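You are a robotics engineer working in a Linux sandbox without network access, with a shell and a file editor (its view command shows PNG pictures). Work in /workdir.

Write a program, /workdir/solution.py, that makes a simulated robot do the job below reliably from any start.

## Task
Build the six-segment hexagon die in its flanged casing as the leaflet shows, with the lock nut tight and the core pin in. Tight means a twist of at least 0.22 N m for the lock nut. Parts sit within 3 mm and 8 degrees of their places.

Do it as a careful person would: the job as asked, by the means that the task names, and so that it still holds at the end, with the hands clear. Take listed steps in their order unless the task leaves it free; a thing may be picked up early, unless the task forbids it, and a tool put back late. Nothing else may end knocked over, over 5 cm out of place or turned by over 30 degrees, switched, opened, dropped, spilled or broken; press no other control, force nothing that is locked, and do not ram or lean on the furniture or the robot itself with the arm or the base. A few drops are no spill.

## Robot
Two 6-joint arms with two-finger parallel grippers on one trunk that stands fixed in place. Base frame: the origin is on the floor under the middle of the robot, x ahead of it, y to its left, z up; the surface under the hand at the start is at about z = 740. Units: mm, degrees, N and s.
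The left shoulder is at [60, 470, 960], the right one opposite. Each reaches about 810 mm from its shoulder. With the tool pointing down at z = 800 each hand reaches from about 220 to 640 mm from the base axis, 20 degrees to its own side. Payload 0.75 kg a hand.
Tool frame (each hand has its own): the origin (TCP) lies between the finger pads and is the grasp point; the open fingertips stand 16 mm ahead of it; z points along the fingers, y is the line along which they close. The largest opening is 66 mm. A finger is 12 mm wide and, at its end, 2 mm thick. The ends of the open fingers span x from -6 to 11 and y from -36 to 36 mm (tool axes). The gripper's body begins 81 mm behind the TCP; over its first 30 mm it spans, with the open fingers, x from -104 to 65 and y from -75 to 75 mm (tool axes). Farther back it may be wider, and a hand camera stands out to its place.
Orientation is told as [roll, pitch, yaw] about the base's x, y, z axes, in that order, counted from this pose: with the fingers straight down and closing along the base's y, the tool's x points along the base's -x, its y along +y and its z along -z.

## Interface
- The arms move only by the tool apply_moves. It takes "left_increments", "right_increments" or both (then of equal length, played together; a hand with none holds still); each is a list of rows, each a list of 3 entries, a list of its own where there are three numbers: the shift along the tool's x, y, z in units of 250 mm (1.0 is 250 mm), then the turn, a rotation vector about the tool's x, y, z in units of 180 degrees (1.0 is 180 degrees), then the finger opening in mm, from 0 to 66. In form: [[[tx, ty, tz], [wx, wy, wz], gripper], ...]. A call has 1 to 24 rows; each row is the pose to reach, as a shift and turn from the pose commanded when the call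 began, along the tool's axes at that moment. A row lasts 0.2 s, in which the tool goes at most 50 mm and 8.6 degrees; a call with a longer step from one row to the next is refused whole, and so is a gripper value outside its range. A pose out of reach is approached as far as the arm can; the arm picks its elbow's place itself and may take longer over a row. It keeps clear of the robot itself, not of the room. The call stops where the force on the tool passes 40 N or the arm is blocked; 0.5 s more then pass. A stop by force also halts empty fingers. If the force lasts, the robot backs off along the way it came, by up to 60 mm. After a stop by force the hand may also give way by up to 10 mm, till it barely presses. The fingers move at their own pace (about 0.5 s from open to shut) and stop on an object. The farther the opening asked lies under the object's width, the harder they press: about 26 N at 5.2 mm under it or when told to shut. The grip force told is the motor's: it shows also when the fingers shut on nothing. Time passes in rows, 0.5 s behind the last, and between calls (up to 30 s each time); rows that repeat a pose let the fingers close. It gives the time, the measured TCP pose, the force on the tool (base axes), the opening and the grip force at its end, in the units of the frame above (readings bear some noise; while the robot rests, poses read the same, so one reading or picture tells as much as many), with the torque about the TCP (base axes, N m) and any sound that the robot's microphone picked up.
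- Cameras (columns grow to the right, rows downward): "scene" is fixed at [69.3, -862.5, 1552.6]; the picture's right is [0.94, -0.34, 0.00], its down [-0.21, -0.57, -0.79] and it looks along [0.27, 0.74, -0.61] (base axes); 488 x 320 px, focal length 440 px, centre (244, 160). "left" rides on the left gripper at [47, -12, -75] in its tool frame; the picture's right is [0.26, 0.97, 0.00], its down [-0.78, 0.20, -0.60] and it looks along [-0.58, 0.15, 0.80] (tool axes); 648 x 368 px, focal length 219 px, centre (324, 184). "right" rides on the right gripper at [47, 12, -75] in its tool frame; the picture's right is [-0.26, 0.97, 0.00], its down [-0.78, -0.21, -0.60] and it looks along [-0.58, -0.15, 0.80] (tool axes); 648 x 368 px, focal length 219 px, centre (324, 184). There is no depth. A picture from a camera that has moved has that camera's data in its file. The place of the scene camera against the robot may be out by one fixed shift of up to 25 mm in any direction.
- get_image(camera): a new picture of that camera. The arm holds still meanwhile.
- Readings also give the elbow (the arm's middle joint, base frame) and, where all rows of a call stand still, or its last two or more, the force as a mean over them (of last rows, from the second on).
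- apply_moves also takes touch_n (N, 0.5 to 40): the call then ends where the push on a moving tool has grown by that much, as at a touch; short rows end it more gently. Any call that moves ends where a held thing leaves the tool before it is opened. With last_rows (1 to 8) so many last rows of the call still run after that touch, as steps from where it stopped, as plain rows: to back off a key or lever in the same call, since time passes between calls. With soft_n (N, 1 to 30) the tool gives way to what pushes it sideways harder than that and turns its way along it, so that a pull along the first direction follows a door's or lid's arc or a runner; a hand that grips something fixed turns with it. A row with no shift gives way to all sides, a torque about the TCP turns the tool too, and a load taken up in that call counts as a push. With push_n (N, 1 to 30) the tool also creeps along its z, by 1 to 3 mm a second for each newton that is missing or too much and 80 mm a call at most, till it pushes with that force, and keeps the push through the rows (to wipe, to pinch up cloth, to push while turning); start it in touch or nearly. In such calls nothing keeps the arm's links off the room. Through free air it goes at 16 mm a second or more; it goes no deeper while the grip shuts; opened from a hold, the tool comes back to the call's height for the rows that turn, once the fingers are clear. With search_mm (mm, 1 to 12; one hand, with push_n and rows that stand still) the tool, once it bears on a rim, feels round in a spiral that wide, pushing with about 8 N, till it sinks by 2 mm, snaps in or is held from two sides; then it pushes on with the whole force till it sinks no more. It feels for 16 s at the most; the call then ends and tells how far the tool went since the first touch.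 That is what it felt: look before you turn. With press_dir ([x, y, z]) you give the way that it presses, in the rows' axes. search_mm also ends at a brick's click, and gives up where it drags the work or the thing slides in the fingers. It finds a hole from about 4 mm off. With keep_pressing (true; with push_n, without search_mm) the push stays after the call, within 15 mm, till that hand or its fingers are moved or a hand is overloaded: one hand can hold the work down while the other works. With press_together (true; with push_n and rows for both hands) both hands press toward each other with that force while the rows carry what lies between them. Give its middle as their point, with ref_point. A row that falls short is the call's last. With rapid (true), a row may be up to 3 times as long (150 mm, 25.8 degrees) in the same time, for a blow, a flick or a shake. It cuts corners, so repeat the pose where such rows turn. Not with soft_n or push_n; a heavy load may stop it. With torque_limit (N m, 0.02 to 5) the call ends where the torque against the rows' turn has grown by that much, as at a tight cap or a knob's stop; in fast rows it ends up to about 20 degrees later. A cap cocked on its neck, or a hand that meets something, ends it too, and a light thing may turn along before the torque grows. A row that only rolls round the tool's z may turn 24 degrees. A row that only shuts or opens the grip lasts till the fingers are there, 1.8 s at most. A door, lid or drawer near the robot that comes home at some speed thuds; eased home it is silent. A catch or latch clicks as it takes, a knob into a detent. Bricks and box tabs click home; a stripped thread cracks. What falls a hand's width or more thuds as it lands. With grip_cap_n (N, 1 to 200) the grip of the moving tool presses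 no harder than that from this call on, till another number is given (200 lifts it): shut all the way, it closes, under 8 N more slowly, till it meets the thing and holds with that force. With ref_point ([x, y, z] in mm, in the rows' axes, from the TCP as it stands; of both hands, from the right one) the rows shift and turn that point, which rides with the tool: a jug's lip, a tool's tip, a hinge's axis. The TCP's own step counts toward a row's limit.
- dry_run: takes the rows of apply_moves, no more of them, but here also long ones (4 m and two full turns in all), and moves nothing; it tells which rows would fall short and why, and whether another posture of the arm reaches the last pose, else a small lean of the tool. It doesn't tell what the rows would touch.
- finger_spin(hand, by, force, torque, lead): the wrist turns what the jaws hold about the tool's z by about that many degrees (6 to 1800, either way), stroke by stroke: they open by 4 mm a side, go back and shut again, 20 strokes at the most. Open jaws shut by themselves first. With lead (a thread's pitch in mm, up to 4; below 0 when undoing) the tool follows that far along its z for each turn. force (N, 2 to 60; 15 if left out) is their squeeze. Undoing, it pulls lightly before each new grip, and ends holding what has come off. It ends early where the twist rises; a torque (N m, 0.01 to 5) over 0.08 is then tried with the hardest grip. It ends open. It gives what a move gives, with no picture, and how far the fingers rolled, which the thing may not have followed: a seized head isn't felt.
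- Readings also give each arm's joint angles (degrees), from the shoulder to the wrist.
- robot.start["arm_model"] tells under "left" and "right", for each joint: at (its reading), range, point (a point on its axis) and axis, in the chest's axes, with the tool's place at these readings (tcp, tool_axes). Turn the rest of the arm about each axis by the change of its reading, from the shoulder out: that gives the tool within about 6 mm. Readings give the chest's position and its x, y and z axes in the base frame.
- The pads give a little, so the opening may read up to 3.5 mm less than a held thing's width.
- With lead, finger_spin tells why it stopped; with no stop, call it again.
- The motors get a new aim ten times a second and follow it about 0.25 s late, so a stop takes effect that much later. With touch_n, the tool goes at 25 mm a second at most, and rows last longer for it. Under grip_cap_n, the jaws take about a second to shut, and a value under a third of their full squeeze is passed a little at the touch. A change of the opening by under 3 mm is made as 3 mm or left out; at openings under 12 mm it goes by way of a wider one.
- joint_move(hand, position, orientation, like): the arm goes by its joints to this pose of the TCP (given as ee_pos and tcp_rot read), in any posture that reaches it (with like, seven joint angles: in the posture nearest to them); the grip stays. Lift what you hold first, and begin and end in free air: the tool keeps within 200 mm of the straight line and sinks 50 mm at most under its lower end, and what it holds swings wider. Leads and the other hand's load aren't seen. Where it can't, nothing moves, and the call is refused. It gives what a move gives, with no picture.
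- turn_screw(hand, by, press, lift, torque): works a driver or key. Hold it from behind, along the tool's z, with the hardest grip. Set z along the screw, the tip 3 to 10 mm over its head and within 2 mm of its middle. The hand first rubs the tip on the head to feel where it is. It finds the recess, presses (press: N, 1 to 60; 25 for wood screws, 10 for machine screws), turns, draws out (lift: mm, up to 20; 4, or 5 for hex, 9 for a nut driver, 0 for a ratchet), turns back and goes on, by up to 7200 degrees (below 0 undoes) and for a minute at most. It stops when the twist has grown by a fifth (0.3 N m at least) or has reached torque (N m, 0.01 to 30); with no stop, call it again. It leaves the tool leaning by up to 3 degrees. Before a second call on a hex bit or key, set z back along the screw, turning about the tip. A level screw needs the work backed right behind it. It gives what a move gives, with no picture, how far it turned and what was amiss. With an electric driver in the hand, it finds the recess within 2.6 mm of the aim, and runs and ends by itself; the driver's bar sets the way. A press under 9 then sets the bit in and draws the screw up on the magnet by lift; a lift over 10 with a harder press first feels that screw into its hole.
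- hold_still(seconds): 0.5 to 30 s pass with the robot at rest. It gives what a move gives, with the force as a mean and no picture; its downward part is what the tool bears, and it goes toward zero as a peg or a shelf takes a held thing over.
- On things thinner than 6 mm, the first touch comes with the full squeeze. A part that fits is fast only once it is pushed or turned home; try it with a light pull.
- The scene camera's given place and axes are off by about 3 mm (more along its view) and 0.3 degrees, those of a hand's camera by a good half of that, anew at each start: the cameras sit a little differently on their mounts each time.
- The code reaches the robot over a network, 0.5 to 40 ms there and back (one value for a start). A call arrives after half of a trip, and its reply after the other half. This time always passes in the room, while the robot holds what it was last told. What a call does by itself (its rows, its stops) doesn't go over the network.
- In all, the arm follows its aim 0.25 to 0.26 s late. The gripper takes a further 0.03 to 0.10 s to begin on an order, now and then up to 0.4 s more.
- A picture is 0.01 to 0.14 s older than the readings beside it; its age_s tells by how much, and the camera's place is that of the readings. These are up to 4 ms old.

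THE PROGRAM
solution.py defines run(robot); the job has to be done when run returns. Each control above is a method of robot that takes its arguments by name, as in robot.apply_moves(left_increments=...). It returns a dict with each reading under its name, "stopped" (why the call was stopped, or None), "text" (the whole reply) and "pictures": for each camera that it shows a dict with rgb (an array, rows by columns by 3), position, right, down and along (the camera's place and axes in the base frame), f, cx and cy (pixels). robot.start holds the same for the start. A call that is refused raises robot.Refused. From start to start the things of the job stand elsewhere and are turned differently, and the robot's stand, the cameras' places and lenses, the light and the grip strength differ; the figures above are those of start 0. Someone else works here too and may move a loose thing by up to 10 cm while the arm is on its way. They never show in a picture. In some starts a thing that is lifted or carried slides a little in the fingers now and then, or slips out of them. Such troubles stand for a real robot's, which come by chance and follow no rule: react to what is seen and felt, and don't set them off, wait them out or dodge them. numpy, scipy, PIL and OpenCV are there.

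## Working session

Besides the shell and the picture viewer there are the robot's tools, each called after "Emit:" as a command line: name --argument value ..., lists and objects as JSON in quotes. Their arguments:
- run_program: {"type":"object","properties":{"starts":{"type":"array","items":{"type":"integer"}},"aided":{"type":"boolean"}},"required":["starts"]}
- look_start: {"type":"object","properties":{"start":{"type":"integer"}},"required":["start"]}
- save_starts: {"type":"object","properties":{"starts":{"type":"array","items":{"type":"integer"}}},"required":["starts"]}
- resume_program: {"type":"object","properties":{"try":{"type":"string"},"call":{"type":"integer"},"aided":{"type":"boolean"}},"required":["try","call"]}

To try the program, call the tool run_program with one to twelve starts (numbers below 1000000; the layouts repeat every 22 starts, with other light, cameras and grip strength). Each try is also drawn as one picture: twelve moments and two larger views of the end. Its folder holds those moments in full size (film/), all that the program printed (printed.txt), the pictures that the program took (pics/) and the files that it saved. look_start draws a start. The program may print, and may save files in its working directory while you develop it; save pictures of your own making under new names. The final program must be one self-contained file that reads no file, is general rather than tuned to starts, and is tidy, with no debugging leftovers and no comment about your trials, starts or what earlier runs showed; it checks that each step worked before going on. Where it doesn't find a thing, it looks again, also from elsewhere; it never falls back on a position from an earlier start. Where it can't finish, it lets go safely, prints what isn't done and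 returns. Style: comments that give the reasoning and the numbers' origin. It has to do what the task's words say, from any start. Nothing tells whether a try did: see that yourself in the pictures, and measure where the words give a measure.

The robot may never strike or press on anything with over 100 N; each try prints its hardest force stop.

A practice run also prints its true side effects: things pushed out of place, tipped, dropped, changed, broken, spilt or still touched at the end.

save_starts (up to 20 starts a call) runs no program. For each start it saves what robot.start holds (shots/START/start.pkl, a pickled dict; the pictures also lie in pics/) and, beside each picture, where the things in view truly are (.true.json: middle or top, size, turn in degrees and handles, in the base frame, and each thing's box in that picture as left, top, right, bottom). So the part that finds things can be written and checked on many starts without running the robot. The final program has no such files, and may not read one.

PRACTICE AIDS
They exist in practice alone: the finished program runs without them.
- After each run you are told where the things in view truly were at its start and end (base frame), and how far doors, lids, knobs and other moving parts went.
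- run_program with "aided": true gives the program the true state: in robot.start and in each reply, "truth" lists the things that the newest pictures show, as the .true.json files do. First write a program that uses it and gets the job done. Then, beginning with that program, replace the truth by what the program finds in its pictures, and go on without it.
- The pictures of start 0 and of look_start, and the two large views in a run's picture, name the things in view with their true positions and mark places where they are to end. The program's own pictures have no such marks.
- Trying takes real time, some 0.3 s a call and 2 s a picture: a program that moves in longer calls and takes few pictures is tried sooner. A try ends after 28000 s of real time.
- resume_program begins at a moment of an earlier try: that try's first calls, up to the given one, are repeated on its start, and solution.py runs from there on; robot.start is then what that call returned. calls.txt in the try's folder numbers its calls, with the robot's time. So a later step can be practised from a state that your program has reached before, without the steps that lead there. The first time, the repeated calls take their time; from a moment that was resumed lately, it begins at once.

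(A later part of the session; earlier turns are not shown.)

```bash
cd /workdir && cat src/30_shapes.py src/40_view.py
```

```text
# ---------------------------------------------------------------------------- shapes

def polygon(corners, radius, first=0.0):
    angles = (first + np.arange(corners) * 360 / corners) * RAD
    return radius * np.c_[np.cos(angles), np.sin(angles)]


def circle(diameter):
    return polygon(48, diameter / 2)


def hexagon(across_flats):
    return polygon(6, across_flats / np.sqrt(3), 30)


def oblong(x, y):
    return np.array([[-x, -y], [x, -y], [x, y], [-x, y]]) / 2


def level(outline, z):
    return np.c_[outline, np.full(len(outline), float(z))]


class Shape:
    """A part as a camera sees it: points along its edges, and convex cells that may hide them.

    `solids` and `hollows` are stacks of (height, outline); the origin is the middle of the foot.
    The shape looks the same after a turn by `period`. Seen from above, a hollow is black below the height `dark`.
    """

    def __init__(self, solids, hollows=(), period=360, dark=0):
        self.period, self.dark, self.cells, self.views, edges = period, dark, [], {}, []
        for stack, sign in [(s, 1) for s in solids] + [(h, -1) for h in hollows]:
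            rims = [level(outline, z) for z, outline in stack]
            for rim in rims:
                edges += [(a, b, 0 * a, 0 * a, sign) for a, b in zip(rim, np.roll(rim, -1, 0))]
            for low, high in zip(rims, rims[1:]):
                faces = np.cross(np.roll(low, -1, 0) - low, high - low)
                faces /= norm(faces, axis=1)[:, None]
                self.cells.append((np.r_[faces, [-UP, UP]], np.r_[(faces * low).sum(1), -low[0, 2], high[0, 2]], sign))
                for a, b, m, n in zip(low, high, faces, np.roll(faces, 1, 0)):
                    smooth = m @ n > .97        # such an edge shows only as part of the outline
                    edges.append((a, b, m * smooth, n * smooth, sign))
        rows, dim = [], []
        for a, b, m, n, sign in edges:
            count = int(round(norm(b - a) / 1.3)) or int(a[2] == b[2])
            rows += [(a + (b - a) * (k + .5) / count, (b - a) / count, m, n) for k in range(count)]
            dim += [sign < 0 and a[2] < dark] * count
        self.dim = np.array(dim)
        self.points, self.tangents, self.faces, self.next_faces = np.array(rows).transpose(1, 0, 2)
        self.hull = np.concatenate([level(outline, z) for stack in solids for z, outline in stack])
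        self.height = self.hull[:, 2].max()
        self.middle = (self.hull.min(0) + self.hull.max(0)) / 2
        self.radius = norm(self.hull - self.middle, axis=1).max()
        spots = grid(self.hull.min(0) + 2, self.hull.max(0), 4).reshape(-1, 3)
        tops = spots + np.outer(self.relief(spots), UP)
        self.skin = np.r_[self.points[::4], tops[tops[:, 2] > 0]]       # where a finger could land

    def relief(self, spots):
        """The height of the material over these points of the foot's plane."""
        heights = np.arange(.25, self.height, .5)
        filled = 0
        for faces, offsets, sign in self.cells:
            within = (spots[..., :2] @ faces[:-2, :2].T <= offsets[:-2] - faces[:-2, 2] * offsets[-1]).all(-1)
            filled = filled + sign * within[..., None] * ((heights > -offsets[-2]) & (heights < offsets[-1]))
        return ((filled > 0) * (heights + .25)).max(-1)

    def hides(self, points, eye):
        """Whether the lines from these points to the eye pass through the material."""
        rays, inside = eye - points, 0
        for faces, offsets, sign in self.cells:
            rate = rays @ faces.T
            reach = (offsets - points @ faces.T) / np.where(np.abs(rate) < 1e-9, 1e-9, rate)
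            leave = np.where(rate > -1e-9, reach, 1).min(1, initial=1)
            enter = np.where(rate > -1e-9, 0, reach).max(1, initial=0)
            inside = inside + sign * np.maximum(leave - enter, 0)
        return inside * norm(rays, axis=1) > .4

    def edges(self, eye):
        """The edge points and their tangents that are in sight of the eye."""
        rays = eye - self.points
        outline = (rays * self.faces).sum(1) * (rays * self.next_faces).sum(1) <= 0
        i = np.flatnonzero(outline & ~(self.dim & (eye[2] > self.dark)))
        i = i[~self.hides(self.points[i], eye)]
        return self.points[i], self.tangents[i]

    def sketch(self, eye):
        """About 60 of those points, remembered for each direction of view."""
        way = (eye - self.middle) / norm(eye - self.middle)
        key = tuple(np.rint(way * 8))
        if key not in self.views:
            points, tangents = self.edges(self.middle + 250 * np.array(key) / norm(key))
            weight = np.cumsum(norm(np.cross(tangents, way), axis=1))
            i = np.unique(np.searchsorted(weight, (np.arange(60) + .5) / 60 * weight[-1]))
            self.views[key] = points[i], tangents[i]
        return self.views[key]


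# The parts' sizes were measured in the hand cameras' pictures. A small chamfer shows as one edge.
SEGMENT_SEAT = 12.9                 # from the die's axis to the middle of a seated segment
HOLE_FLOOR, POCKET_FLOOR, BOSS_TOP = 8.0, 22.0, 34.0
WEDGE = np.array([[-5.95, -3.7], [5.95, -10.6], [5.95, 10.6], [-5.95, 3.7]])     # the die's axis lies along -x
FLANGE = np.r_[polygon(72, 46, 2.5)[np.abs(polygon(72, 46, 2.5)[:, 1]) < 28], oblong(71.2, 58.3)]
FLANGE = FLANGE[np.argsort(np.arctan2(FLANGE[:, 1], FLANGE[:, 0]))]
SHAPES = {
    "casing": Shape([[(0, FLANGE), (21.6, FLANGE)], [(21.6, circle(50)), (33, circle(50)), (BOSS_TOP, circle(48.3))]],
                    [[(21.5, hexagon(39)), (BOSS_TOP, hexagon(39))], [(HOLE_FLOOR, hexagon(14.8)), (21.5, hexagon(14.8))]], 180),
    "ejector": Shape([[(.6, hexagon(13.4)), (37.4, hexagon(13.4))]], [[(.6, circle(6.4)), (37.4, circle(6.4))]], 60),
    "segment": Shape([[(.55, WEDGE), (27.45, WEDGE)]]),
    "ring": Shape([[(0, circle(49)), (16, circle(49))]], [[(0, hexagon(39.2)), (16, hexagon(39.2))]], 60),
    "nut": Shape([[(0, circle(58)), (30, circle(58))]],
                 [[(0, circle(51)), (24, circle(51))], [(24, circle(25)), (30, circle(25))]], 0, 25),
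    "pin": Shape([[(0, circle(6)), (53, circle(6))], [(53, circle(12)), (66, circle(12))]], period=0),
    "block": Shape([[(0, oblong(98, 56)), (26, oblong(98, 56))]], period=180),
}

# A finger in the tool frame, its pad at y = 0 and its back towards +y: a wedge, and a bulge at its root.
FINGER = np.array([[-.9, -.2, 16.1], [8.4, -.2, 16.1], [-.9, 2.6, 16.1], [8.4, 2.6, 16.1],
                   [-27.8, 7.0, -60], [24.2, 7.0, -60], [24.2, 34.4, -60], [-27.8, 34.4, -60]])
FEELER = FINGER + [0, 0, 2] * (FINGER[:, 2:] > 0)       # the tips touch 2 mm ahead of what the camera shows of them
FINGER_ROOT = np.array([[x, y, z] for x in (-26, 23) for y, z in ((8, -45), (8, -75), (50, -75), (46, -48), (36, -38), (26, -38))], float)


def on_finger(points, side, opening):
    return (points + [0, opening / 2, 0]) * [1, side, 1]


# ---------------------------------------------------------------------------- pictures

class View:
    """A hand camera's picture, and the arm's readings at that time."""

    def __init__(self, arm, picture):
        self.arm, self.q, self.opening = arm, arm.q.copy(), arm.opening
        self.wobble = np.zeros(6)       # the hand's pose beyond what the arm's errors explain
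        self.f, self.centre = picture["f"], np.array([picture["cx"], picture["cy"]]) - .5
        self.take(picture["rgb"])
        self.update()
        self.cover()

    def take(self, rgb):
        self.rgb, self.size = rgb, np.array(rgb.shape[1::-1])
        # The root evens out the grain, and lets edges on dark parts count.
        self.tone = cv2.GaussianBlur(16 * np.sqrt(rgb.astype(np.float32) + 6), (0, 0), .6)

    def cover(self):
        """Marks the pixels that the fingers take up, and the picture's rim."""
        self.covered, self.marks = np.zeros(self.rgb.shape[:2], np.uint8), None
        for side in (1, -1):
            for hull in (FINGER, FINGER_ROOT):
                pixels = self.pixels(apply(inverse(self.arm.mount), on_finger(hull, side, self.opening)))
                cv2.fillConvexPoly(self.covered, cv2.convexHull(np.rint(pixels).astype(np.int32)), 1)
        self.covered = cv2.dilate(self.covered, np.ones((5, 5), np.uint8))
        self.covered[[0, 1, 2, -3, -2, -1]] = self.covered[:, [0, 1, 2, -3, -2, -1]] = 1

    def update(self):
        self.tool = self.arm.true_pose(self.q, wobble=self.wobble)
        self.T = self.tool @ self.arm.mount

    def pixels(self, points):
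        """Projects points given in the camera's frame."""
        return points[..., :2] / np.maximum(points[..., 2:], 1) * self.f + self.centre

    def at(self, pixels):
        """Index of these pixels in the picture; those outside fall on its rim, which is covered."""
        i = np.rint(np.clip(pixels, 0, self.size - 1)).astype(int)
        return i[..., 1], i[..., 0]

    def spot(self, points):
        return self.at(self.pixels(apply(inverse(self.T), points)))

    def sees(self, points, within=480):
        return (self.covered[self.spot(points)] == 0) & (norm(points - self.T[:3, 3], axis=-1) < within)

    def project_edges(self, points, tangents):
        """Pixels, normals and lengths in the picture of edge points given in the camera's frame."""
        pixels = self.pixels(points)
        along = self.pixels(points + tangents / 2) - self.pixels(points - tangents / 2)
        length = norm(along, axis=-1) + 1e-9
        return pixels, along[..., ::-1] * [1, -1] / length[..., None], length

    def crossings(self, pixels, normals, reach):
        """Along each normal, the offsets of the picture's edges and their weights (0 to 1)."""
        offsets = np.arange(-reach - 1, reach + 1.01, .5)
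        profile = 0
        for shift, share in ((-1.3, .3), (0, .4), (1.3, .3)):
            line = (pixels + shift * normals[:, ::-1] * [-1, 1])[:, None] + normals[:, None] * offsets[:, None]
            profile = profile + share * cv2.remap(self.tone, line.astype(np.float32), None, cv2.INTER_CUBIC,
                                                  borderMode=cv2.BORDER_REPLICATE)
        slope = norm(profile[:, 2:] - profile[:, :-2], axis=2)
        a, b, c = slope[:, :-2], slope[:, 1:-1], slope[:, 2:]
        peak = (b > a) & (b >= c)
        return (offsets[2:-2] + .25 * peak * (a - c) / np.minimum(a - 2 * b + c, -1e-6),
                peak * b * b / (b * b + 12 ** 2))       # grain alone gives slopes of about 4

    def edge_marks(self):
        """For eight directions, how much more of an edge runs that way at each pixel than the other ways."""
        if self.marks is None:
            soft = cv2.GaussianBlur(self.tone, (0, 0), .7)
            dx, dy = cv2.Sobel(soft, -1, 1, 0) / 8, cv2.Sobel(soft, -1, 0, 1) / 8
            xx, xy, yy = (dx * dx).sum(2), (dx * dy).sum(2), (dy * dy).sum(2)
            turns = np.arange(8, dtype=np.float32)[:, None, None] * np.pi / 4
            across = np.maximum((xx - yy) * np.cos(turns) + 2 * xy * np.sin(turns), 0)
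            marks = across / (xx + yy + 8 ** 2)
            self.marks = ((marks - .5 * marks.mean(0)) * (self.covered == 0)).astype(np.float16)
            self.near_edges = cv2.blur(marks.max(0) * (self.covered == 0), (17, 17)) > .1
        return self.marks

    def blank(self, pixels, normals):
        """Takes edges that are accounted for out of the marks."""
        marks, ways = self.edge_marks(), np.rint(heading(normals) / 22.5).astype(int)
        for offset in grid((-1, -1), (1, 1), 1).reshape(-1, 3)[:, :2]:
            for turn in (-1, 0, 1):
                marks[((ways + turn) % 8, *self.at(pixels + offset))] = 0

    def tally(self, points, tangents, shifts):
        """For edge points moved by each shift: the sum of the marks they meet, and how many are in sight."""
        T = inverse(self.T)
        points, moves = apply(T, points), (shifts @ T[:3, :3].T).astype(np.float32)[:, None]
        normals = self.project_edges(points + moves.mean(0), tangents @ T[:3, :3].T)[1]
        ways = np.rint(heading(normals) / 22.5).astype(int) % 8
        rows, columns = self.at(self.pixels(points.astype(np.float32) + moves))
        return np.array([self.edge_marks()[ways, rows, columns].sum(1, dtype=np.float32),
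                         (self.covered[rows, columns] == 0).sum(1)])

    def busy(self):
        """The pixels that have edges within a part's width."""
        self.edge_marks()
        return self.near_edges

    def hues(self):
        """Green over red and green over blue, as logarithms, and the logarithm of the brightness."""
        logs = np.log(cv2.GaussianBlur(self.rgb.astype(np.float32), (0, 0), 1) + 8)
        return logs[..., 1] - logs[..., 0], logs[..., 1] - logs[..., 2], logs.mean(2)

    def mat(self):
        """The pixels of the green mat: large smooth patches of its hue, which lies 0.15 from grey."""
        red, blue, light = self.hues()
        slope = np.hypot(cv2.Sobel(light, -1, 1, 0), cv2.Sobel(light, -1, 0, 1)) / 8
        like = (np.hypot(red - self.arm.green[0], blue - self.arm.green[1]) < .06) & (slope < .035) & (light > 4)
        like &= self.covered == 0
        _, labels, stats, _ = cv2.connectedComponentsWithStats(like.astype(np.uint8), connectivity=4)
        return (stats[:, cv2.CC_STAT_AREA] > 1000)[labels] & like

    def islands(self):
        """Rays (in the camera's frame) to whatever stands free on the mat, and its solid angles."""
        things = cv2.erode((~self.mat() | (self.covered > 0)).astype(np.uint8), np.ones((3, 3), np.uint8))
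        count, labels, stats, middles = cv2.connectedComponentsWithStats(things)
        keep = np.setdiff1d(np.flatnonzero(stats[:, cv2.CC_STAT_AREA] > 30), np.r_[0, labels[self.covered > 0]])
        rays = np.c_[(middles[keep] - self.centre) / self.f, np.ones(len(keep))]
        length = norm(rays, axis=1)
        return rays / length[:, None], stats[keep, cv2.CC_STAT_AREA] / self.f ** 2 / length ** 3


def ground(T, rays, height=TABLE):
    """Where a camera's rays meet a level plane."""
    rays = rays @ T[:3, :3].T
    return T[:3, 3] + rays * ((height - T[2, 3]) / np.minimum(rays[..., 2:], -.05))


def fit_green(arm, views):
    """Each camera has its own colour cast. The mat's hue is the usual one in the middle of the bench."""
    spots = grid((280, -80), (540, 240), 4).reshape(-1, 3) + TABLE * UP
    hues = np.concatenate([np.dstack(view.hues()[:2])[view.spot(spots[view.sees(spots)])] for view in views])
    arm.green = np.median(hues, axis=0)


def fit_mount(arm, views):
    """Finds how the camera sits on the hand, from the outline of the open fingers.

    In the median of the views the fingers stay sharp and the room behind them is wiped out.
    """
    view = copy.copy(views[0])
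    view.take(np.median([v.rgb for v in views], axis=0))
    points, tangents = [], []
    for side in (1, -1):
        corners = on_finger(FINGER, side, view.opening)
        for a, b, shares in ((3, 6, (.04, .5)), (0, 4, (.04, .5)), (0, 1, (.2, .8))):
            tangents += [(corners[b] - corners[a]) / norm(corners[b] - corners[a])] * 14
            points += [corners[a] + (corners[b] - corners[a]) * f for f in np.linspace(*shares, 14)]

    def outline(x):
        T = inverse(arm.mount @ step_pose(x * [1.3, 1.3, 1.3, .1, .1, .1]))
        return view.project_edges(apply(T, points), tangents @ T[:3, :3].T)[:2]

    x = np.zeros(6)
    for reach in (12, 7, 4, 2):
        pixels, normals = outline(x)
        offsets, strengths = view.crossings(pixels, normals, reach)
        goal = pixels + normals * offsets[np.arange(len(pixels)), strengths.argmax(1), None]
        x = least_squares(lambda x: np.r_[np.arcsinh(((outline(x)[0] - goal) * normals).sum(1) / .3) / 2, x], x).x
    arm.mount = arm.mount @ step_pose(x * [1.3, 1.3, 1.3, .1, .1, .1])
    for view in views:
        view.update()
        view.cover()
```

```bash
cd /workdir && cat src/50_scene.py src/55_search.py
```

```text
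# ---------------------------------------------------------------------------- where things are

WOBBLE = np.array([.6, .6, .6, .15, .15, .15])      # of a hand's pose, from picture to picture
MISFIT = np.array([.15, .15, .15, .3, .3, .3])      # of a part's pose, however sharp the picture
ON_TABLE = np.array([4, 4, .1, .02, .02, 8])
PERCHED = np.array([1, 1, 1, 4, 4, 4])
CLOSE = (1.5, 1.2, 1, .7, .7)       # pixels within which edges draw a fit that starts from a fine search


def adjoint(T):
    """Turns a small step in the frame T into one in the frame that T is given in."""
    R, p = T[:3, :3], T[:3, 3]
    return np.block([[R, np.cross(p, R.T).T * RAD], [np.zeros((3, 3)), R]])


class Thing:
    """A part, with its pose relative to what carries it: the table (None), an arm or another part."""

    def __init__(self, kind, local, parent=None, shape=None):
        self.kind, self.local, self.parent = kind, local, parent
        self.shape = shape or SHAPES[kind]
        self.index = None               # of its pose among the scene's unknowns
        self.seat = None                # where it was put in the casing
        self.perched = False            # it has fallen onto another thing

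    def pose(self, view=None):
        if self.parent is None:
            return self.local
        if isinstance(self.parent, Thing):
            return self.parent.pose(view) @ self.local
        return (view.tool if view and view.arm is self.parent else self.parent.true_pose()) @ self.local

    @property
    def awry(self):
        """Whether it rests in a way that it has to be got out of by whatever grip there is."""
        toppled = self.kind in ("nut", "ring") and self.parent is None and self.local[2, 2] < .9
        return self.perched or toppled

    def middle(self, view=None):
        return apply(self.pose(view), self.shape.middle)

    def corners(self):
        return apply(self.pose(), self.shape.hull)


class Scene:
    """One running estimate of the arms' errors and the parts' poses, with their joint covariance.

    A picture tells where a part's edges lie against the camera. The same parts seen from many
    postures thus tell the arms' errors too, which reach 35 mm at the fingertips.
    """

    def __init__(self, arms):
        self.arms, self.things = arms, []
        self.cov = np.diag(np.tile(ARM_SPREAD, len(arms)) ** 2)
        self.index = dict(zip(arms, np.arange(len(self.cov)).reshape(len(arms), -1)))

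    def add(self, thing):
        """Gives a thing the first six unknowns that are not in use."""
        places = range(len(self.arms) * len(ARM_SPREAD), len(self.cov) + 1, 6)
        thing.index = min(set(places) - {other.index[0] for other in self.things}) + np.arange(6)
        self.cov = np.pad(self.cov, (0, 6 * (thing.index[0] == len(self.cov))))
        self.things.append(thing)
        self.put(thing, thing.local)
        return thing

    def put(self, thing, local, parent=None, spread=ON_TABLE, frame=None):
        """Starts a thing's estimate afresh."""
        thing.local, thing.parent = local, parent
        self.cov[thing.index] = self.cov[:, thing.index] = 0
        self.loosen(thing, spread, frame)

    def loosen(self, thing, spread, frame=None):
        """Allows that the thing may have shifted by this much. The spread is along the axes of `frame`,
        a pose in the parent's frame; without one, along the parent's axes at the thing's own place."""
        A = adjoint(inverse(thing.local) @ (pose(thing.local[:3, 3]) if frame is None else frame)) * spread
        self.cov[np.ix_(thing.index, thing.index)] += A @ A.T

    def of_kind(self, kind):
        return [thing for thing in self.things if thing.kind == kind]

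    def revise(self, thing, local, spread, frame=None):
        """A search has put the thing at `local`; the old estimate stays within the new one's doubt."""
        leap = pose_step(inverse(local) @ thing.local)
        thing.local = local
        self.loosen(thing, spread, frame)
        self.cov[np.ix_(thing.index, thing.index)] += np.outer(leap, leap)

    def family(self, thing):
        return [thing] + [other for other in self.things if other.parent is thing]

    def in_sight(self, view, thing):
        """The thing's edge points and tangents that the view should show, in the thing's frame."""
        T = inverse(view.T) @ thing.pose(view)
        middle = apply(T, thing.shape.middle)
        if not 20 < middle[2] < 450 or isinstance(thing.parent, Arm) and thing.parent is not view.arm:
            return np.zeros((2, 0, 3))
        points, tangents = thing.shape.edges(inverse(T)[:3, 3])
        seen = apply(T, points)
        i = np.flatnonzero((seen[:, 2] > 20) & (view.covered[view.at(view.pixels(seen))] == 0))
        for other in self.things:
            back = inverse(other.pose(view)) @ view.T
            if other is not thing and len(i):
                there = apply(inverse(back), other.shape.middle)
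                if norm(there - middle * (there @ middle) / (middle @ middle)) < other.shape.radius + thing.shape.radius:
                    i = i[~other.shape.hides(apply(back, seen[i]), back[:3, 3])]
        return points[i], tangents[i]

    @staticmethod
    def project(view, thing, points, tangents):
        T = inverse(view.T) @ thing.pose(view)
        return view.project_edges(apply(T, points), tangents @ T[:3, :3].T)

    def support(self, views, thing):
        """The share of the edges of a thing, and of the parts in it, that the pictures bear out. Each picture
        counts with the direction in which that share is least, so that a line on the bench passes for no part."""
        found, total, ways = 0, 20, polygon(12, 1)[:6].T
        for view in views:
            edges = [self.project(view, part, *self.in_sight(view, part)) for part in self.family(thing)]
            pixels, normals, length = map(np.concatenate, zip(*edges))
            if len(pixels):
                offsets, strengths = view.crossings(pixels, normals, 2)
                shown, weights = (strengths * (np.abs(offsets) < 1.1)).max(1), length * (normals @ ways).T ** 2
                found += length.sum() * (weights @ shown / (weights.sum(1) + 1e-9)).min()
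                total += length.sum()
        return found / total

    def likely_poses(self, views, thing, turn):
        """Tries a thing's edges, and those of the parts in it, at all places within 11 mm.
        Gives the three best; small shifts are the likelier."""
        shifts, centre = grid((-11.2, -11.2), (11.2, 11.2), .8).reshape(-1, 3), pose(thing.middle())
        yaws = np.arange(-turn, turn + 1, 2 if thing.shape.radius > 30 else 4)
        yaws = yaws if thing.shape.period or lies(thing.local) else np.zeros(1)
        moves = [centre @ pose(R=about(2, yaw)) @ inverse(centre) for yaw in yaws]
        tallies = np.zeros((2, len(yaws), len(shifts)))
        for view in views:
            edges = [(part.pose(), *self.in_sight(view, part)) for part in self.family(thing)]
            points = np.concatenate([apply(T, points) for T, points, _ in edges])
            tangents = np.concatenate([tangents @ T[:3, :3].T for T, _, tangents in edges])
            some = slice(None, None, len(points) // 200 + 1)
            for k, T in enumerate(moves if len(points) else []):
                tallies[:, k] += view.tally(apply(T, points[some]), tangents[some] @ T[:3, :3].T, shifts)
        scores = tallies[0] / (tallies[1] + 25) - .004 * norm(shifts, axis=1) - .001 * np.abs(yaws)[:, None]
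        poses = []
        for _ in range(3):
            k, i = np.unravel_index(scores.argmax(), scores.shape)
            poses.append(pose(shifts[i]) @ moves[k] @ thing.local)
            scores[:, norm(shifts - shifts[i], axis=1) < 1.7] = -1
        return poses

    def track(self, views, thing, spread, turn=16, others=(), margin=0.0):
        """Fits a thing on the table, which may have been shifted, and its neighbours; gives its support.
        Bright metal hides some edges and mirrors others, so the best of several fits is kept.
        The `others`, poses quite unlike the present one, have to fit better by a `margin`."""
        near = [t for t in self.things if norm(t.middle() - thing.middle()) < 150 and not isinstance(t.parent, Arm)]
        fields = [(owner, name) for owners, name in ((self.arms, "errors"), (self.arms, "wobble"), (views, "wobble"),
                                                     (self.things, "local"), ([self], "cov")) for owner in owners]

        def state():
            return [getattr(*field).copy() for field in fields]

        def restore(values):
            for field, value in zip(fields, values):
                setattr(*field, value.copy())
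            for view in views:
                view.update()

        before, place, fits = state(), thing.middle(), []
        likely = [thing.local] + self.likely_poses(views, thing, turn)
        for k, local in enumerate(likely + list(others)):
            restore(before)
            self.revise(thing, local, spread) if k < len(likely) else self.put(thing, local)
            self.adjust(views, near, CLOSE)
            support = self.support(views, thing)
            fits.append((support - .008 * norm(thing.middle() - place) - margin * (k >= len(likely)), support, state()))
        _, support, best = max(fits, key=lambda fit: fit[0])
        restore(best)
        return support

    def adjust(self, views, things, widths=(2.5, 1.8, 1.3, 1, .7, .7), fresh=True):
        """Fits the things' edges to the pictures. Each edge point is drawn to the picture's edges
        near it, within a width (in pixels) that narrows round by round. Only `fresh` pictures
        tell about the arms too; others have done so before."""
        n, errors = len(self.cov), len(ARM_SPREAD)
        prior = np.diag(np.r_[np.zeros(n), np.tile(WOBBLE ** -2, len(views))])
        prior[:n, :n] = np.linalg.inv(self.cov)
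        total = np.zeros(len(prior))
        by_errors = [np.array([pose_step(inverse(v.tool) @ v.arm.true_pose(v.q, v.arm.errors + d, v.wobble))
                               for d in np.eye(errors) * .1]).T / .1 for v in views]
        edges = [[(thing, *self.in_sight(view, thing)) for thing in things] for view in views]
        for width in widths:
            fits = []
            for k, view in enumerate(views):
                for thing, points, tangents in edges[k]:
                    if len(points) < 8:
                        continue
                    T = inverse(view.T) @ thing.pose(view)
                    pixels, normals, length = self.project(view, thing, points, tangents)
                    M = np.zeros((6, len(prior)))       # how the unknowns move the thing against the camera
                    M[:, thing.index] = np.eye(6)
                    if isinstance(thing.parent, Thing):
                        M[:, thing.parent.index] = adjoint(inverse(thing.local))
                    if fresh and thing.parent is not view.arm:
                        by_tool = -adjoint(inverse(thing.pose(view)) @ view.tool)
                        M[:, self.index[view.arm]] = by_tool @ by_errors[k]
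                        M[:, n + 6 * k:n + 6 * k + 6] = by_tool
                    outward = (normals * (pixels - view.centre)).sum(1) / view.f
                    push = np.c_[normals, -outward] * view.f / apply(T, points)[:, 2:] @ T[:3, :3]
                    J = np.c_[push, np.cross(points, push) * RAD]
                    # The size of a small part in the fingers tells little about its distance.
                    ray = np.r_[inverse(T)[:3, 3] - thing.shape.middle, 0, 0, 0] * .5 / thing.shape.radius
                    misfit = np.diag(MISFIT ** 2) + np.outer(ray, ray) * (thing.parent is view.arm)
                    # Points count as independent, and good to 0.6 px, from 3 px apart.
                    fits.append((M, J, misfit, np.minimum(length / 3, 1) / .6 ** 2,
                                 *view.crossings(pixels, normals, np.ceil(2.5 * width + 1))))
            step = np.zeros(len(prior))
            for _ in range(4):
                H, g = prior.copy(), -prior @ total
                for M, J, misfit, share, offsets, strengths in fits:
                    pull = strengths * np.exp(-.5 * ((offsets - (J @ (M @ step))[:, None]) / width) ** 2)
                    weight = share * pull.sum(1) / (pull.sum(1) + .25)
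                    goal = (pull * offsets).sum(1) / (pull.sum(1) + 1e-9)
                    h = (J.T * weight) @ J
                    soften = M.T @ np.linalg.inv(np.eye(6) + h @ misfit)
                    H += soften @ h @ M
                    g += soften @ ((J.T * weight) @ goal)
                step = np.linalg.solve(H, g)
            total += step
            for arm in self.arms:
                arm.errors = arm.errors + step[self.index[arm]]
            for thing in self.things:
                thing.local = thing.local @ step_pose(step[thing.index])
            for k, view in enumerate(views):
                view.wobble += step[n + 6 * k:n + 6 * k + 6]
                view.update()
        for view in views:
            if np.array_equal(view.q, view.arm.q):
                view.arm.wobble = view.wobble.copy()
        self.cov = np.linalg.inv(H)[:n, :n]
        self.cov = (self.cov + self.cov.T) / 2

    def rough_out(self, views):
        """A first estimate of the arms' errors: those at which the pictures agree best on where the
        islands on the mat lie, whose middles are about 14 mm above it. Gives those places.

        Which island is which is not known, so the fit is started from many guesses."""
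        islands = [view.islands() for view in views]
        spread = np.kron(np.eye(len(self.arms)), np.diag(ARM_SPREAD)[:, :9])

        def places(x):
            errors = spread @ x
            return np.concatenate([ground(v.arm.true_pose(v.q, errors[self.index[v.arm]]) @ v.arm.mount, rays, TABLE + 14)
                                   for v, (rays, _) in zip(views, islands)])

        unit = np.eye(spread.shape[1])
        spots = places(0 * unit[0])
        shifts = np.stack([places(x) - spots for x in unit], -1)
        owner = np.repeat(np.arange(len(views)), [len(rays) for rays, _ in islands])
        distance = norm(spots - np.array([view.T[:3, 3] for view in views])[owner], axis=1)
        size = distance * np.sqrt(np.concatenate([area for _, area in islands]))
        size[(size < 14) | (distance > 450)] = np.nan
        a, b = np.nonzero((owner[:, None] < owner) & (np.abs(np.log(size[:, None] / size)) < .35)
                          & (norm(spots[:, None] - spots, axis=2) < 90))
        gaps, J = spots[a] - spots[b], shifts[a] - shifts[b]
        x = np.random.default_rng(0).normal(size=(100, len(unit)))
        for width in (14, 14, 10, 10, 7, 7, 5, 5, 4, 4):
            fit = np.exp(-.5 * ((gaps + np.tensordot(x, J, (1, 2))) ** 2).sum(2) / width ** 2)
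            H = np.tensordot(fit, J.transpose(0, 2, 1) @ J, 1) + unit * width ** 2
            x = -np.linalg.solve(H, (fit @ np.einsum("pi,pik->pk", gaps, J))[..., None])[..., 0]
        best = (fit.sum(1) - .25 * (x * x).sum(1)).argmax()
        for arm in self.arms:
            arm.errors = (spread @ x[best])[self.index[arm]]
        for view in views:
            view.update()
        spots, agreed = places(x[best]), []
        for i in a[np.argsort(-fit[best])][:(fit[best] > .1).sum()]:
            agreed += [spots[i]] * all(norm(spots[i] - spot) > 20 for spot in agreed)
        return agreed


# ---------------------------------------------------------------------------- finding parts

BENCH = np.array([[200.0, -440.0], [720.0, 520.0]])     # where a part within the arms' reach can be
WANTED = {"casing": 1, "ejector": 1, "segment": 6, "ring": 1, "nut": 1, "pin": 1}
BRASS = ("ejector", "pin")
LEAFLET_WIDTH = 420.0
PIN_FOOT = 6.0                      # the pin's hole in the block ends so far above the table


def laid(kind, height, roll=0.0, tilt=90.0):
    """A part on its side with its middle at this height, rolled about its axis."""
    return pose(height * UP, about(1, tilt) @ about(2, roll)) @ pose(-SHAPES[kind].middle)


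# The ways a part can lie on the table. A segment lies on its inner face, a flank or its outer face;
# the nut on its side or upside down.
LYING = {
    "ejector": [laid("ejector", 6.7)],
    "segment": [laid("segment", 6, 180), laid("segment", 6.2, 120), laid("segment", 6)],
    "ring": [laid("ring", 24.5)],
    "nut": [laid("nut", 29), laid("nut", 15, tilt=180)],
    "pin": [laid("pin", 4.9, tilt=86.8)],
}


def upended(thing):
    return thing.local @ pose(thing.shape.height * UP, about(0, 180))


def standing(x, y, yaw):
    return pose([x, y, TABLE], about(2, yaw))


def resting(kind, T):
    """The pose in which a part comes to rest that is let go at T."""
    if SHAPES[kind].period == 0:    # a round part's own turn is of no account
        T = T @ pose(R=about(2, heading(-T[2, :3])))
    rest = max([np.eye(4)] + LYING.get(kind, []), key=lambda rest: rest[2, :3] @ T[2, :3])
    turn = T[:3, :3] @ rest[:3, :3].T
    yaw = np.arctan2(turn[1, 0] - turn[0, 1], turn[0, 0] + turn[1, 1]) / RAD
    return standing(*apply(T, SHAPES[kind].middle)[:2], yaw) @ rest


def match(views, shape, poses, shifts, above=0.0):
    """How well the views show the shape at each pose, moved by each shift; 0.25 and more is good.

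    Only edges `above` the table count. Few visible edges lower the score.
    """
    tallies = np.zeros((2, len(poses), len(shifts)))
    centre = shifts.mean(0)
    middle = apply(poses[0], shape.middle) + centre
    probes = middle + np.r_[shifts[::7] - centre, np.eye(3) * shape.radius, -np.eye(3) * shape.radius]
    for view in views:
        distance = norm(middle - view.T[:3, 3])
        for k, T in enumerate(poses if distance < 480 and view.sees(probes, 600).any() else []):
            points, tangents = shape.sketch(apply(inverse(T), view.T[:3, 3] - centre))
            points = apply(T, points)
            high = points[:, 2] > TABLE + above - 1
            tallies[:, k] += min(1, (300 / distance) ** 2) * view.tally(points[high], tangents[high] @ T[:3, :3].T, shifts)
    return tallies[0] / (tallies[1] + 25)


def sweep(views, shape, rest, low, high, above=0.0, keep=4):
    """The best matches (score, pose) of a shape, posed as `rest` on the table, within a rectangle."""
    middle = np.r_[(low + high) / 2, TABLE + 14]
    fine = .4 + .6 * all(norm(view.T[:3, 3] - middle) > 150 for view in views)      # close pictures need finer steps
    spots = grid(low, high, 2.5 * fine)
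    step = min(12, 220 / shape.radius) if lies(rest) else 20 if shape.radius < 20 else 10
    yaws = np.arange(0, 360 if lies(rest) else max(shape.period, 1), step * fine)
    poses = [standing(0, 0, yaw) @ rest for yaw in yaws]
    # Only where the views show some edges is it worth trying the shape.
    middles = spots + apply(poses[0], shape.middle)[2] * UP
    busy, seen = np.zeros((2,) + spots.shape[:2])
    for view in views:
        near = view.sees(middles)
        busy += near * view.busy()[view.spot(middles)]
        seen += near
    worth = maximum_filter(busy > .5 * seen, 13 if 25 < shape.radius < 45 else 3)
    scores = np.zeros((len(poses),) + worth.shape, np.float32)
    for i in range(0, worth.shape[0], 20):
        for j in range(0, worth.shape[1], 20):
            a, b = np.nonzero(worth[i:i + 20, j:j + 20])
            if len(a):
                scores[:, a + i, b + j] = match(views, shape, poses, spots[a + i, b + j], above)
    best = scores.max(0)
    peaks = np.argwhere((best == maximum_filter(best, 9)) & (best > .08))
    peaks = sorted(peaks.tolist(), key=lambda p: -best[p[0], p[1]])[:keep]
    return [refine(views, shape, pose(spots[i, j]) @ poses[scores[:, i, j].argmax()], above) for i, j in peaks]


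def refine(views, shape, T, above):
    """The best match (score, pose) between the steps of a sweep."""
    shifts = grid((-2.4, -2.4), (2.4, 2.4), .8).reshape(-1, 3)
    yaws = np.arange(-3, 4) * (4 if shape.radius < 30 or not lies(T) else 1.5) if shape.period or lies(T) else [0]
    poses = [spun(T, apply(T, shape.middle), yaw) for yaw in yaws]
    scores = match(views, shape, poses, shifts, above)
    k, i = np.unravel_index(scores.argmax(), scores.shape)
    return scores[k, i], pose(shifts[i]) @ poses[k]


def perches(views, shape, known):
    """The best matching poses of a part that may rest in any attitude on the `known` things.
    Each attitude is lowered onto their relief at each spot; the best are then varied in ever finer steps."""
    corners = np.concatenate([thing.corners() for thing in known])
    low, high = corners.min(0), corners.max(0)
    cells = grid(low - 60, high + 60, 1) + TABLE * UP
    relief = np.full(cells.shape[:2], TABLE)
    for thing in known:
        heights = thing.shape.relief(apply(inverse(thing.pose()), cells))
        relief = np.maximum(relief, (heights > 0) * (heights + thing.pose()[2, 3]))
    relief = minimum_filter(relief, 3)
    spots = grid(low - 12, high + 12, 2.5).reshape(-1, 3)
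    skin = shape.skin[::len(shape.skin) // 80 + 1] - shape.middle
    rng, finds = np.random.default_rng(0), []

    def best(R, middles):
        T = pose(R=R) @ pose(-shape.middle)
        scores = match(views, shape, [T], middles, -np.inf)[0]
        return scores.max(), pose(middles[scores.argmax()]) @ T

    for R in Rotation.random(1500, random_state=rng).as_matrix():
        points = skin @ R.T
        under = np.rint(spots[:, None] + points - cells[0, 0]).astype(int)
        finds.append(best(R, spots + np.outer((relief[under[..., 0], under[..., 1]] - points[:, 2]).max(1), UP)))
    cube = np.mgrid[-2:3, -2:3, -2:3].reshape(3, -1).T
    for keep, step in ((60, 1.2), (24, .7), (10, .4)):
        finds = [max((best(rot(turn) @ T[:3, :3], apply(T, shape.middle) + step * cube)
                      for turn in rng.normal(size=(30, 3)) * step * 100 / shape.radius), key=lambda find: find[0])
                 for _, T in sorted(finds, key=lambda find: -find[0])[:keep]]
    return [T for _, T in finds]


def find_mat(views):
    """The green mat's outline, and the pose of the leaflet's lower edge (x points behind it):
    a line with green before it and none behind."""
    spots = grid((180, -440), (800, 560), 4) + TABLE * UP
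    green, seen = np.zeros((2,) + spots.shape[:2])
    for view in views:
        near = view.sees(spots, 600)
        green += near * view.mat()[view.spot(spots)]
        seen += near
    green = (green / np.maximum(seen, 1)).astype(np.float32)
    _, labels, stats, _ = cv2.connectedComponentsWithStats((green > .5).astype(np.uint8))
    if len(stats) < 2:
        raise Trouble("the mat is not in sight")
    mat = outline_of(spots[labels == 1 + stats[1:, cv2.CC_STAT_AREA].argmax()])
    along = np.arange(-LEAFLET_WIDTH / 2, LEAFLET_WIDTH / 2, 6)
    middles, best = grid((590, -200), (750, 330), 4).reshape(-1, 3), (-np.inf, None)
    for yaw in range(-20, 21):
        score = 0
        for ahead, weight in ((-6, 1), (6, -1), (20, -1)):
            line = middles[:, None] + np.c_[0 * along + ahead, along, 0 * along] @ about(2, yaw).T
            cells = ((line - spots[0, 0])[..., 1::-1] / 4).astype(np.float32)
            score = score + weight * cv2.remap(green, cells, None, cv2.INTER_LINEAR).mean(1)
        best = max(best, (score.max(), standing(*middles[score.argmax(), :2], yaw)), key=lambda b: b[0])
    return mat, best[1]


def leaflet_gap(leaflet, points):
    """How far these points stay clear of the leaflet, which leans back by 35 degrees."""
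    x, y, z = apply(inverse(leaflet), points).T
    return np.maximum(z * np.sin(35 * RAD) - x * np.cos(35 * RAD), np.abs(y) - LEAFLET_WIDTH / 2 - 10)


def brassiness(views, shape, T):
    """The share of a shape's upper body that shows yellow or brown."""
    top = shape.hull[shape.hull[:, 2] == shape.height].mean(0)
    points = apply(T, top - np.linspace(1, 11, 6)[:, None] * UP + np.array([[2, 0, 0], [0, 2, 0], [-2, 0, 0], [0, -2, 0]])[:, None])
    votes = [np.zeros(1)]
    for view in views:
        colours = np.log(view.rgb[view.spot(points)][view.sees(points, 400)] + 8.0)
        votes.append((colours[:, 0] - colours[:, 2] > .4) & (colours[:, 0] > colours[:, 1]))
    return np.concatenate(votes).mean()
```

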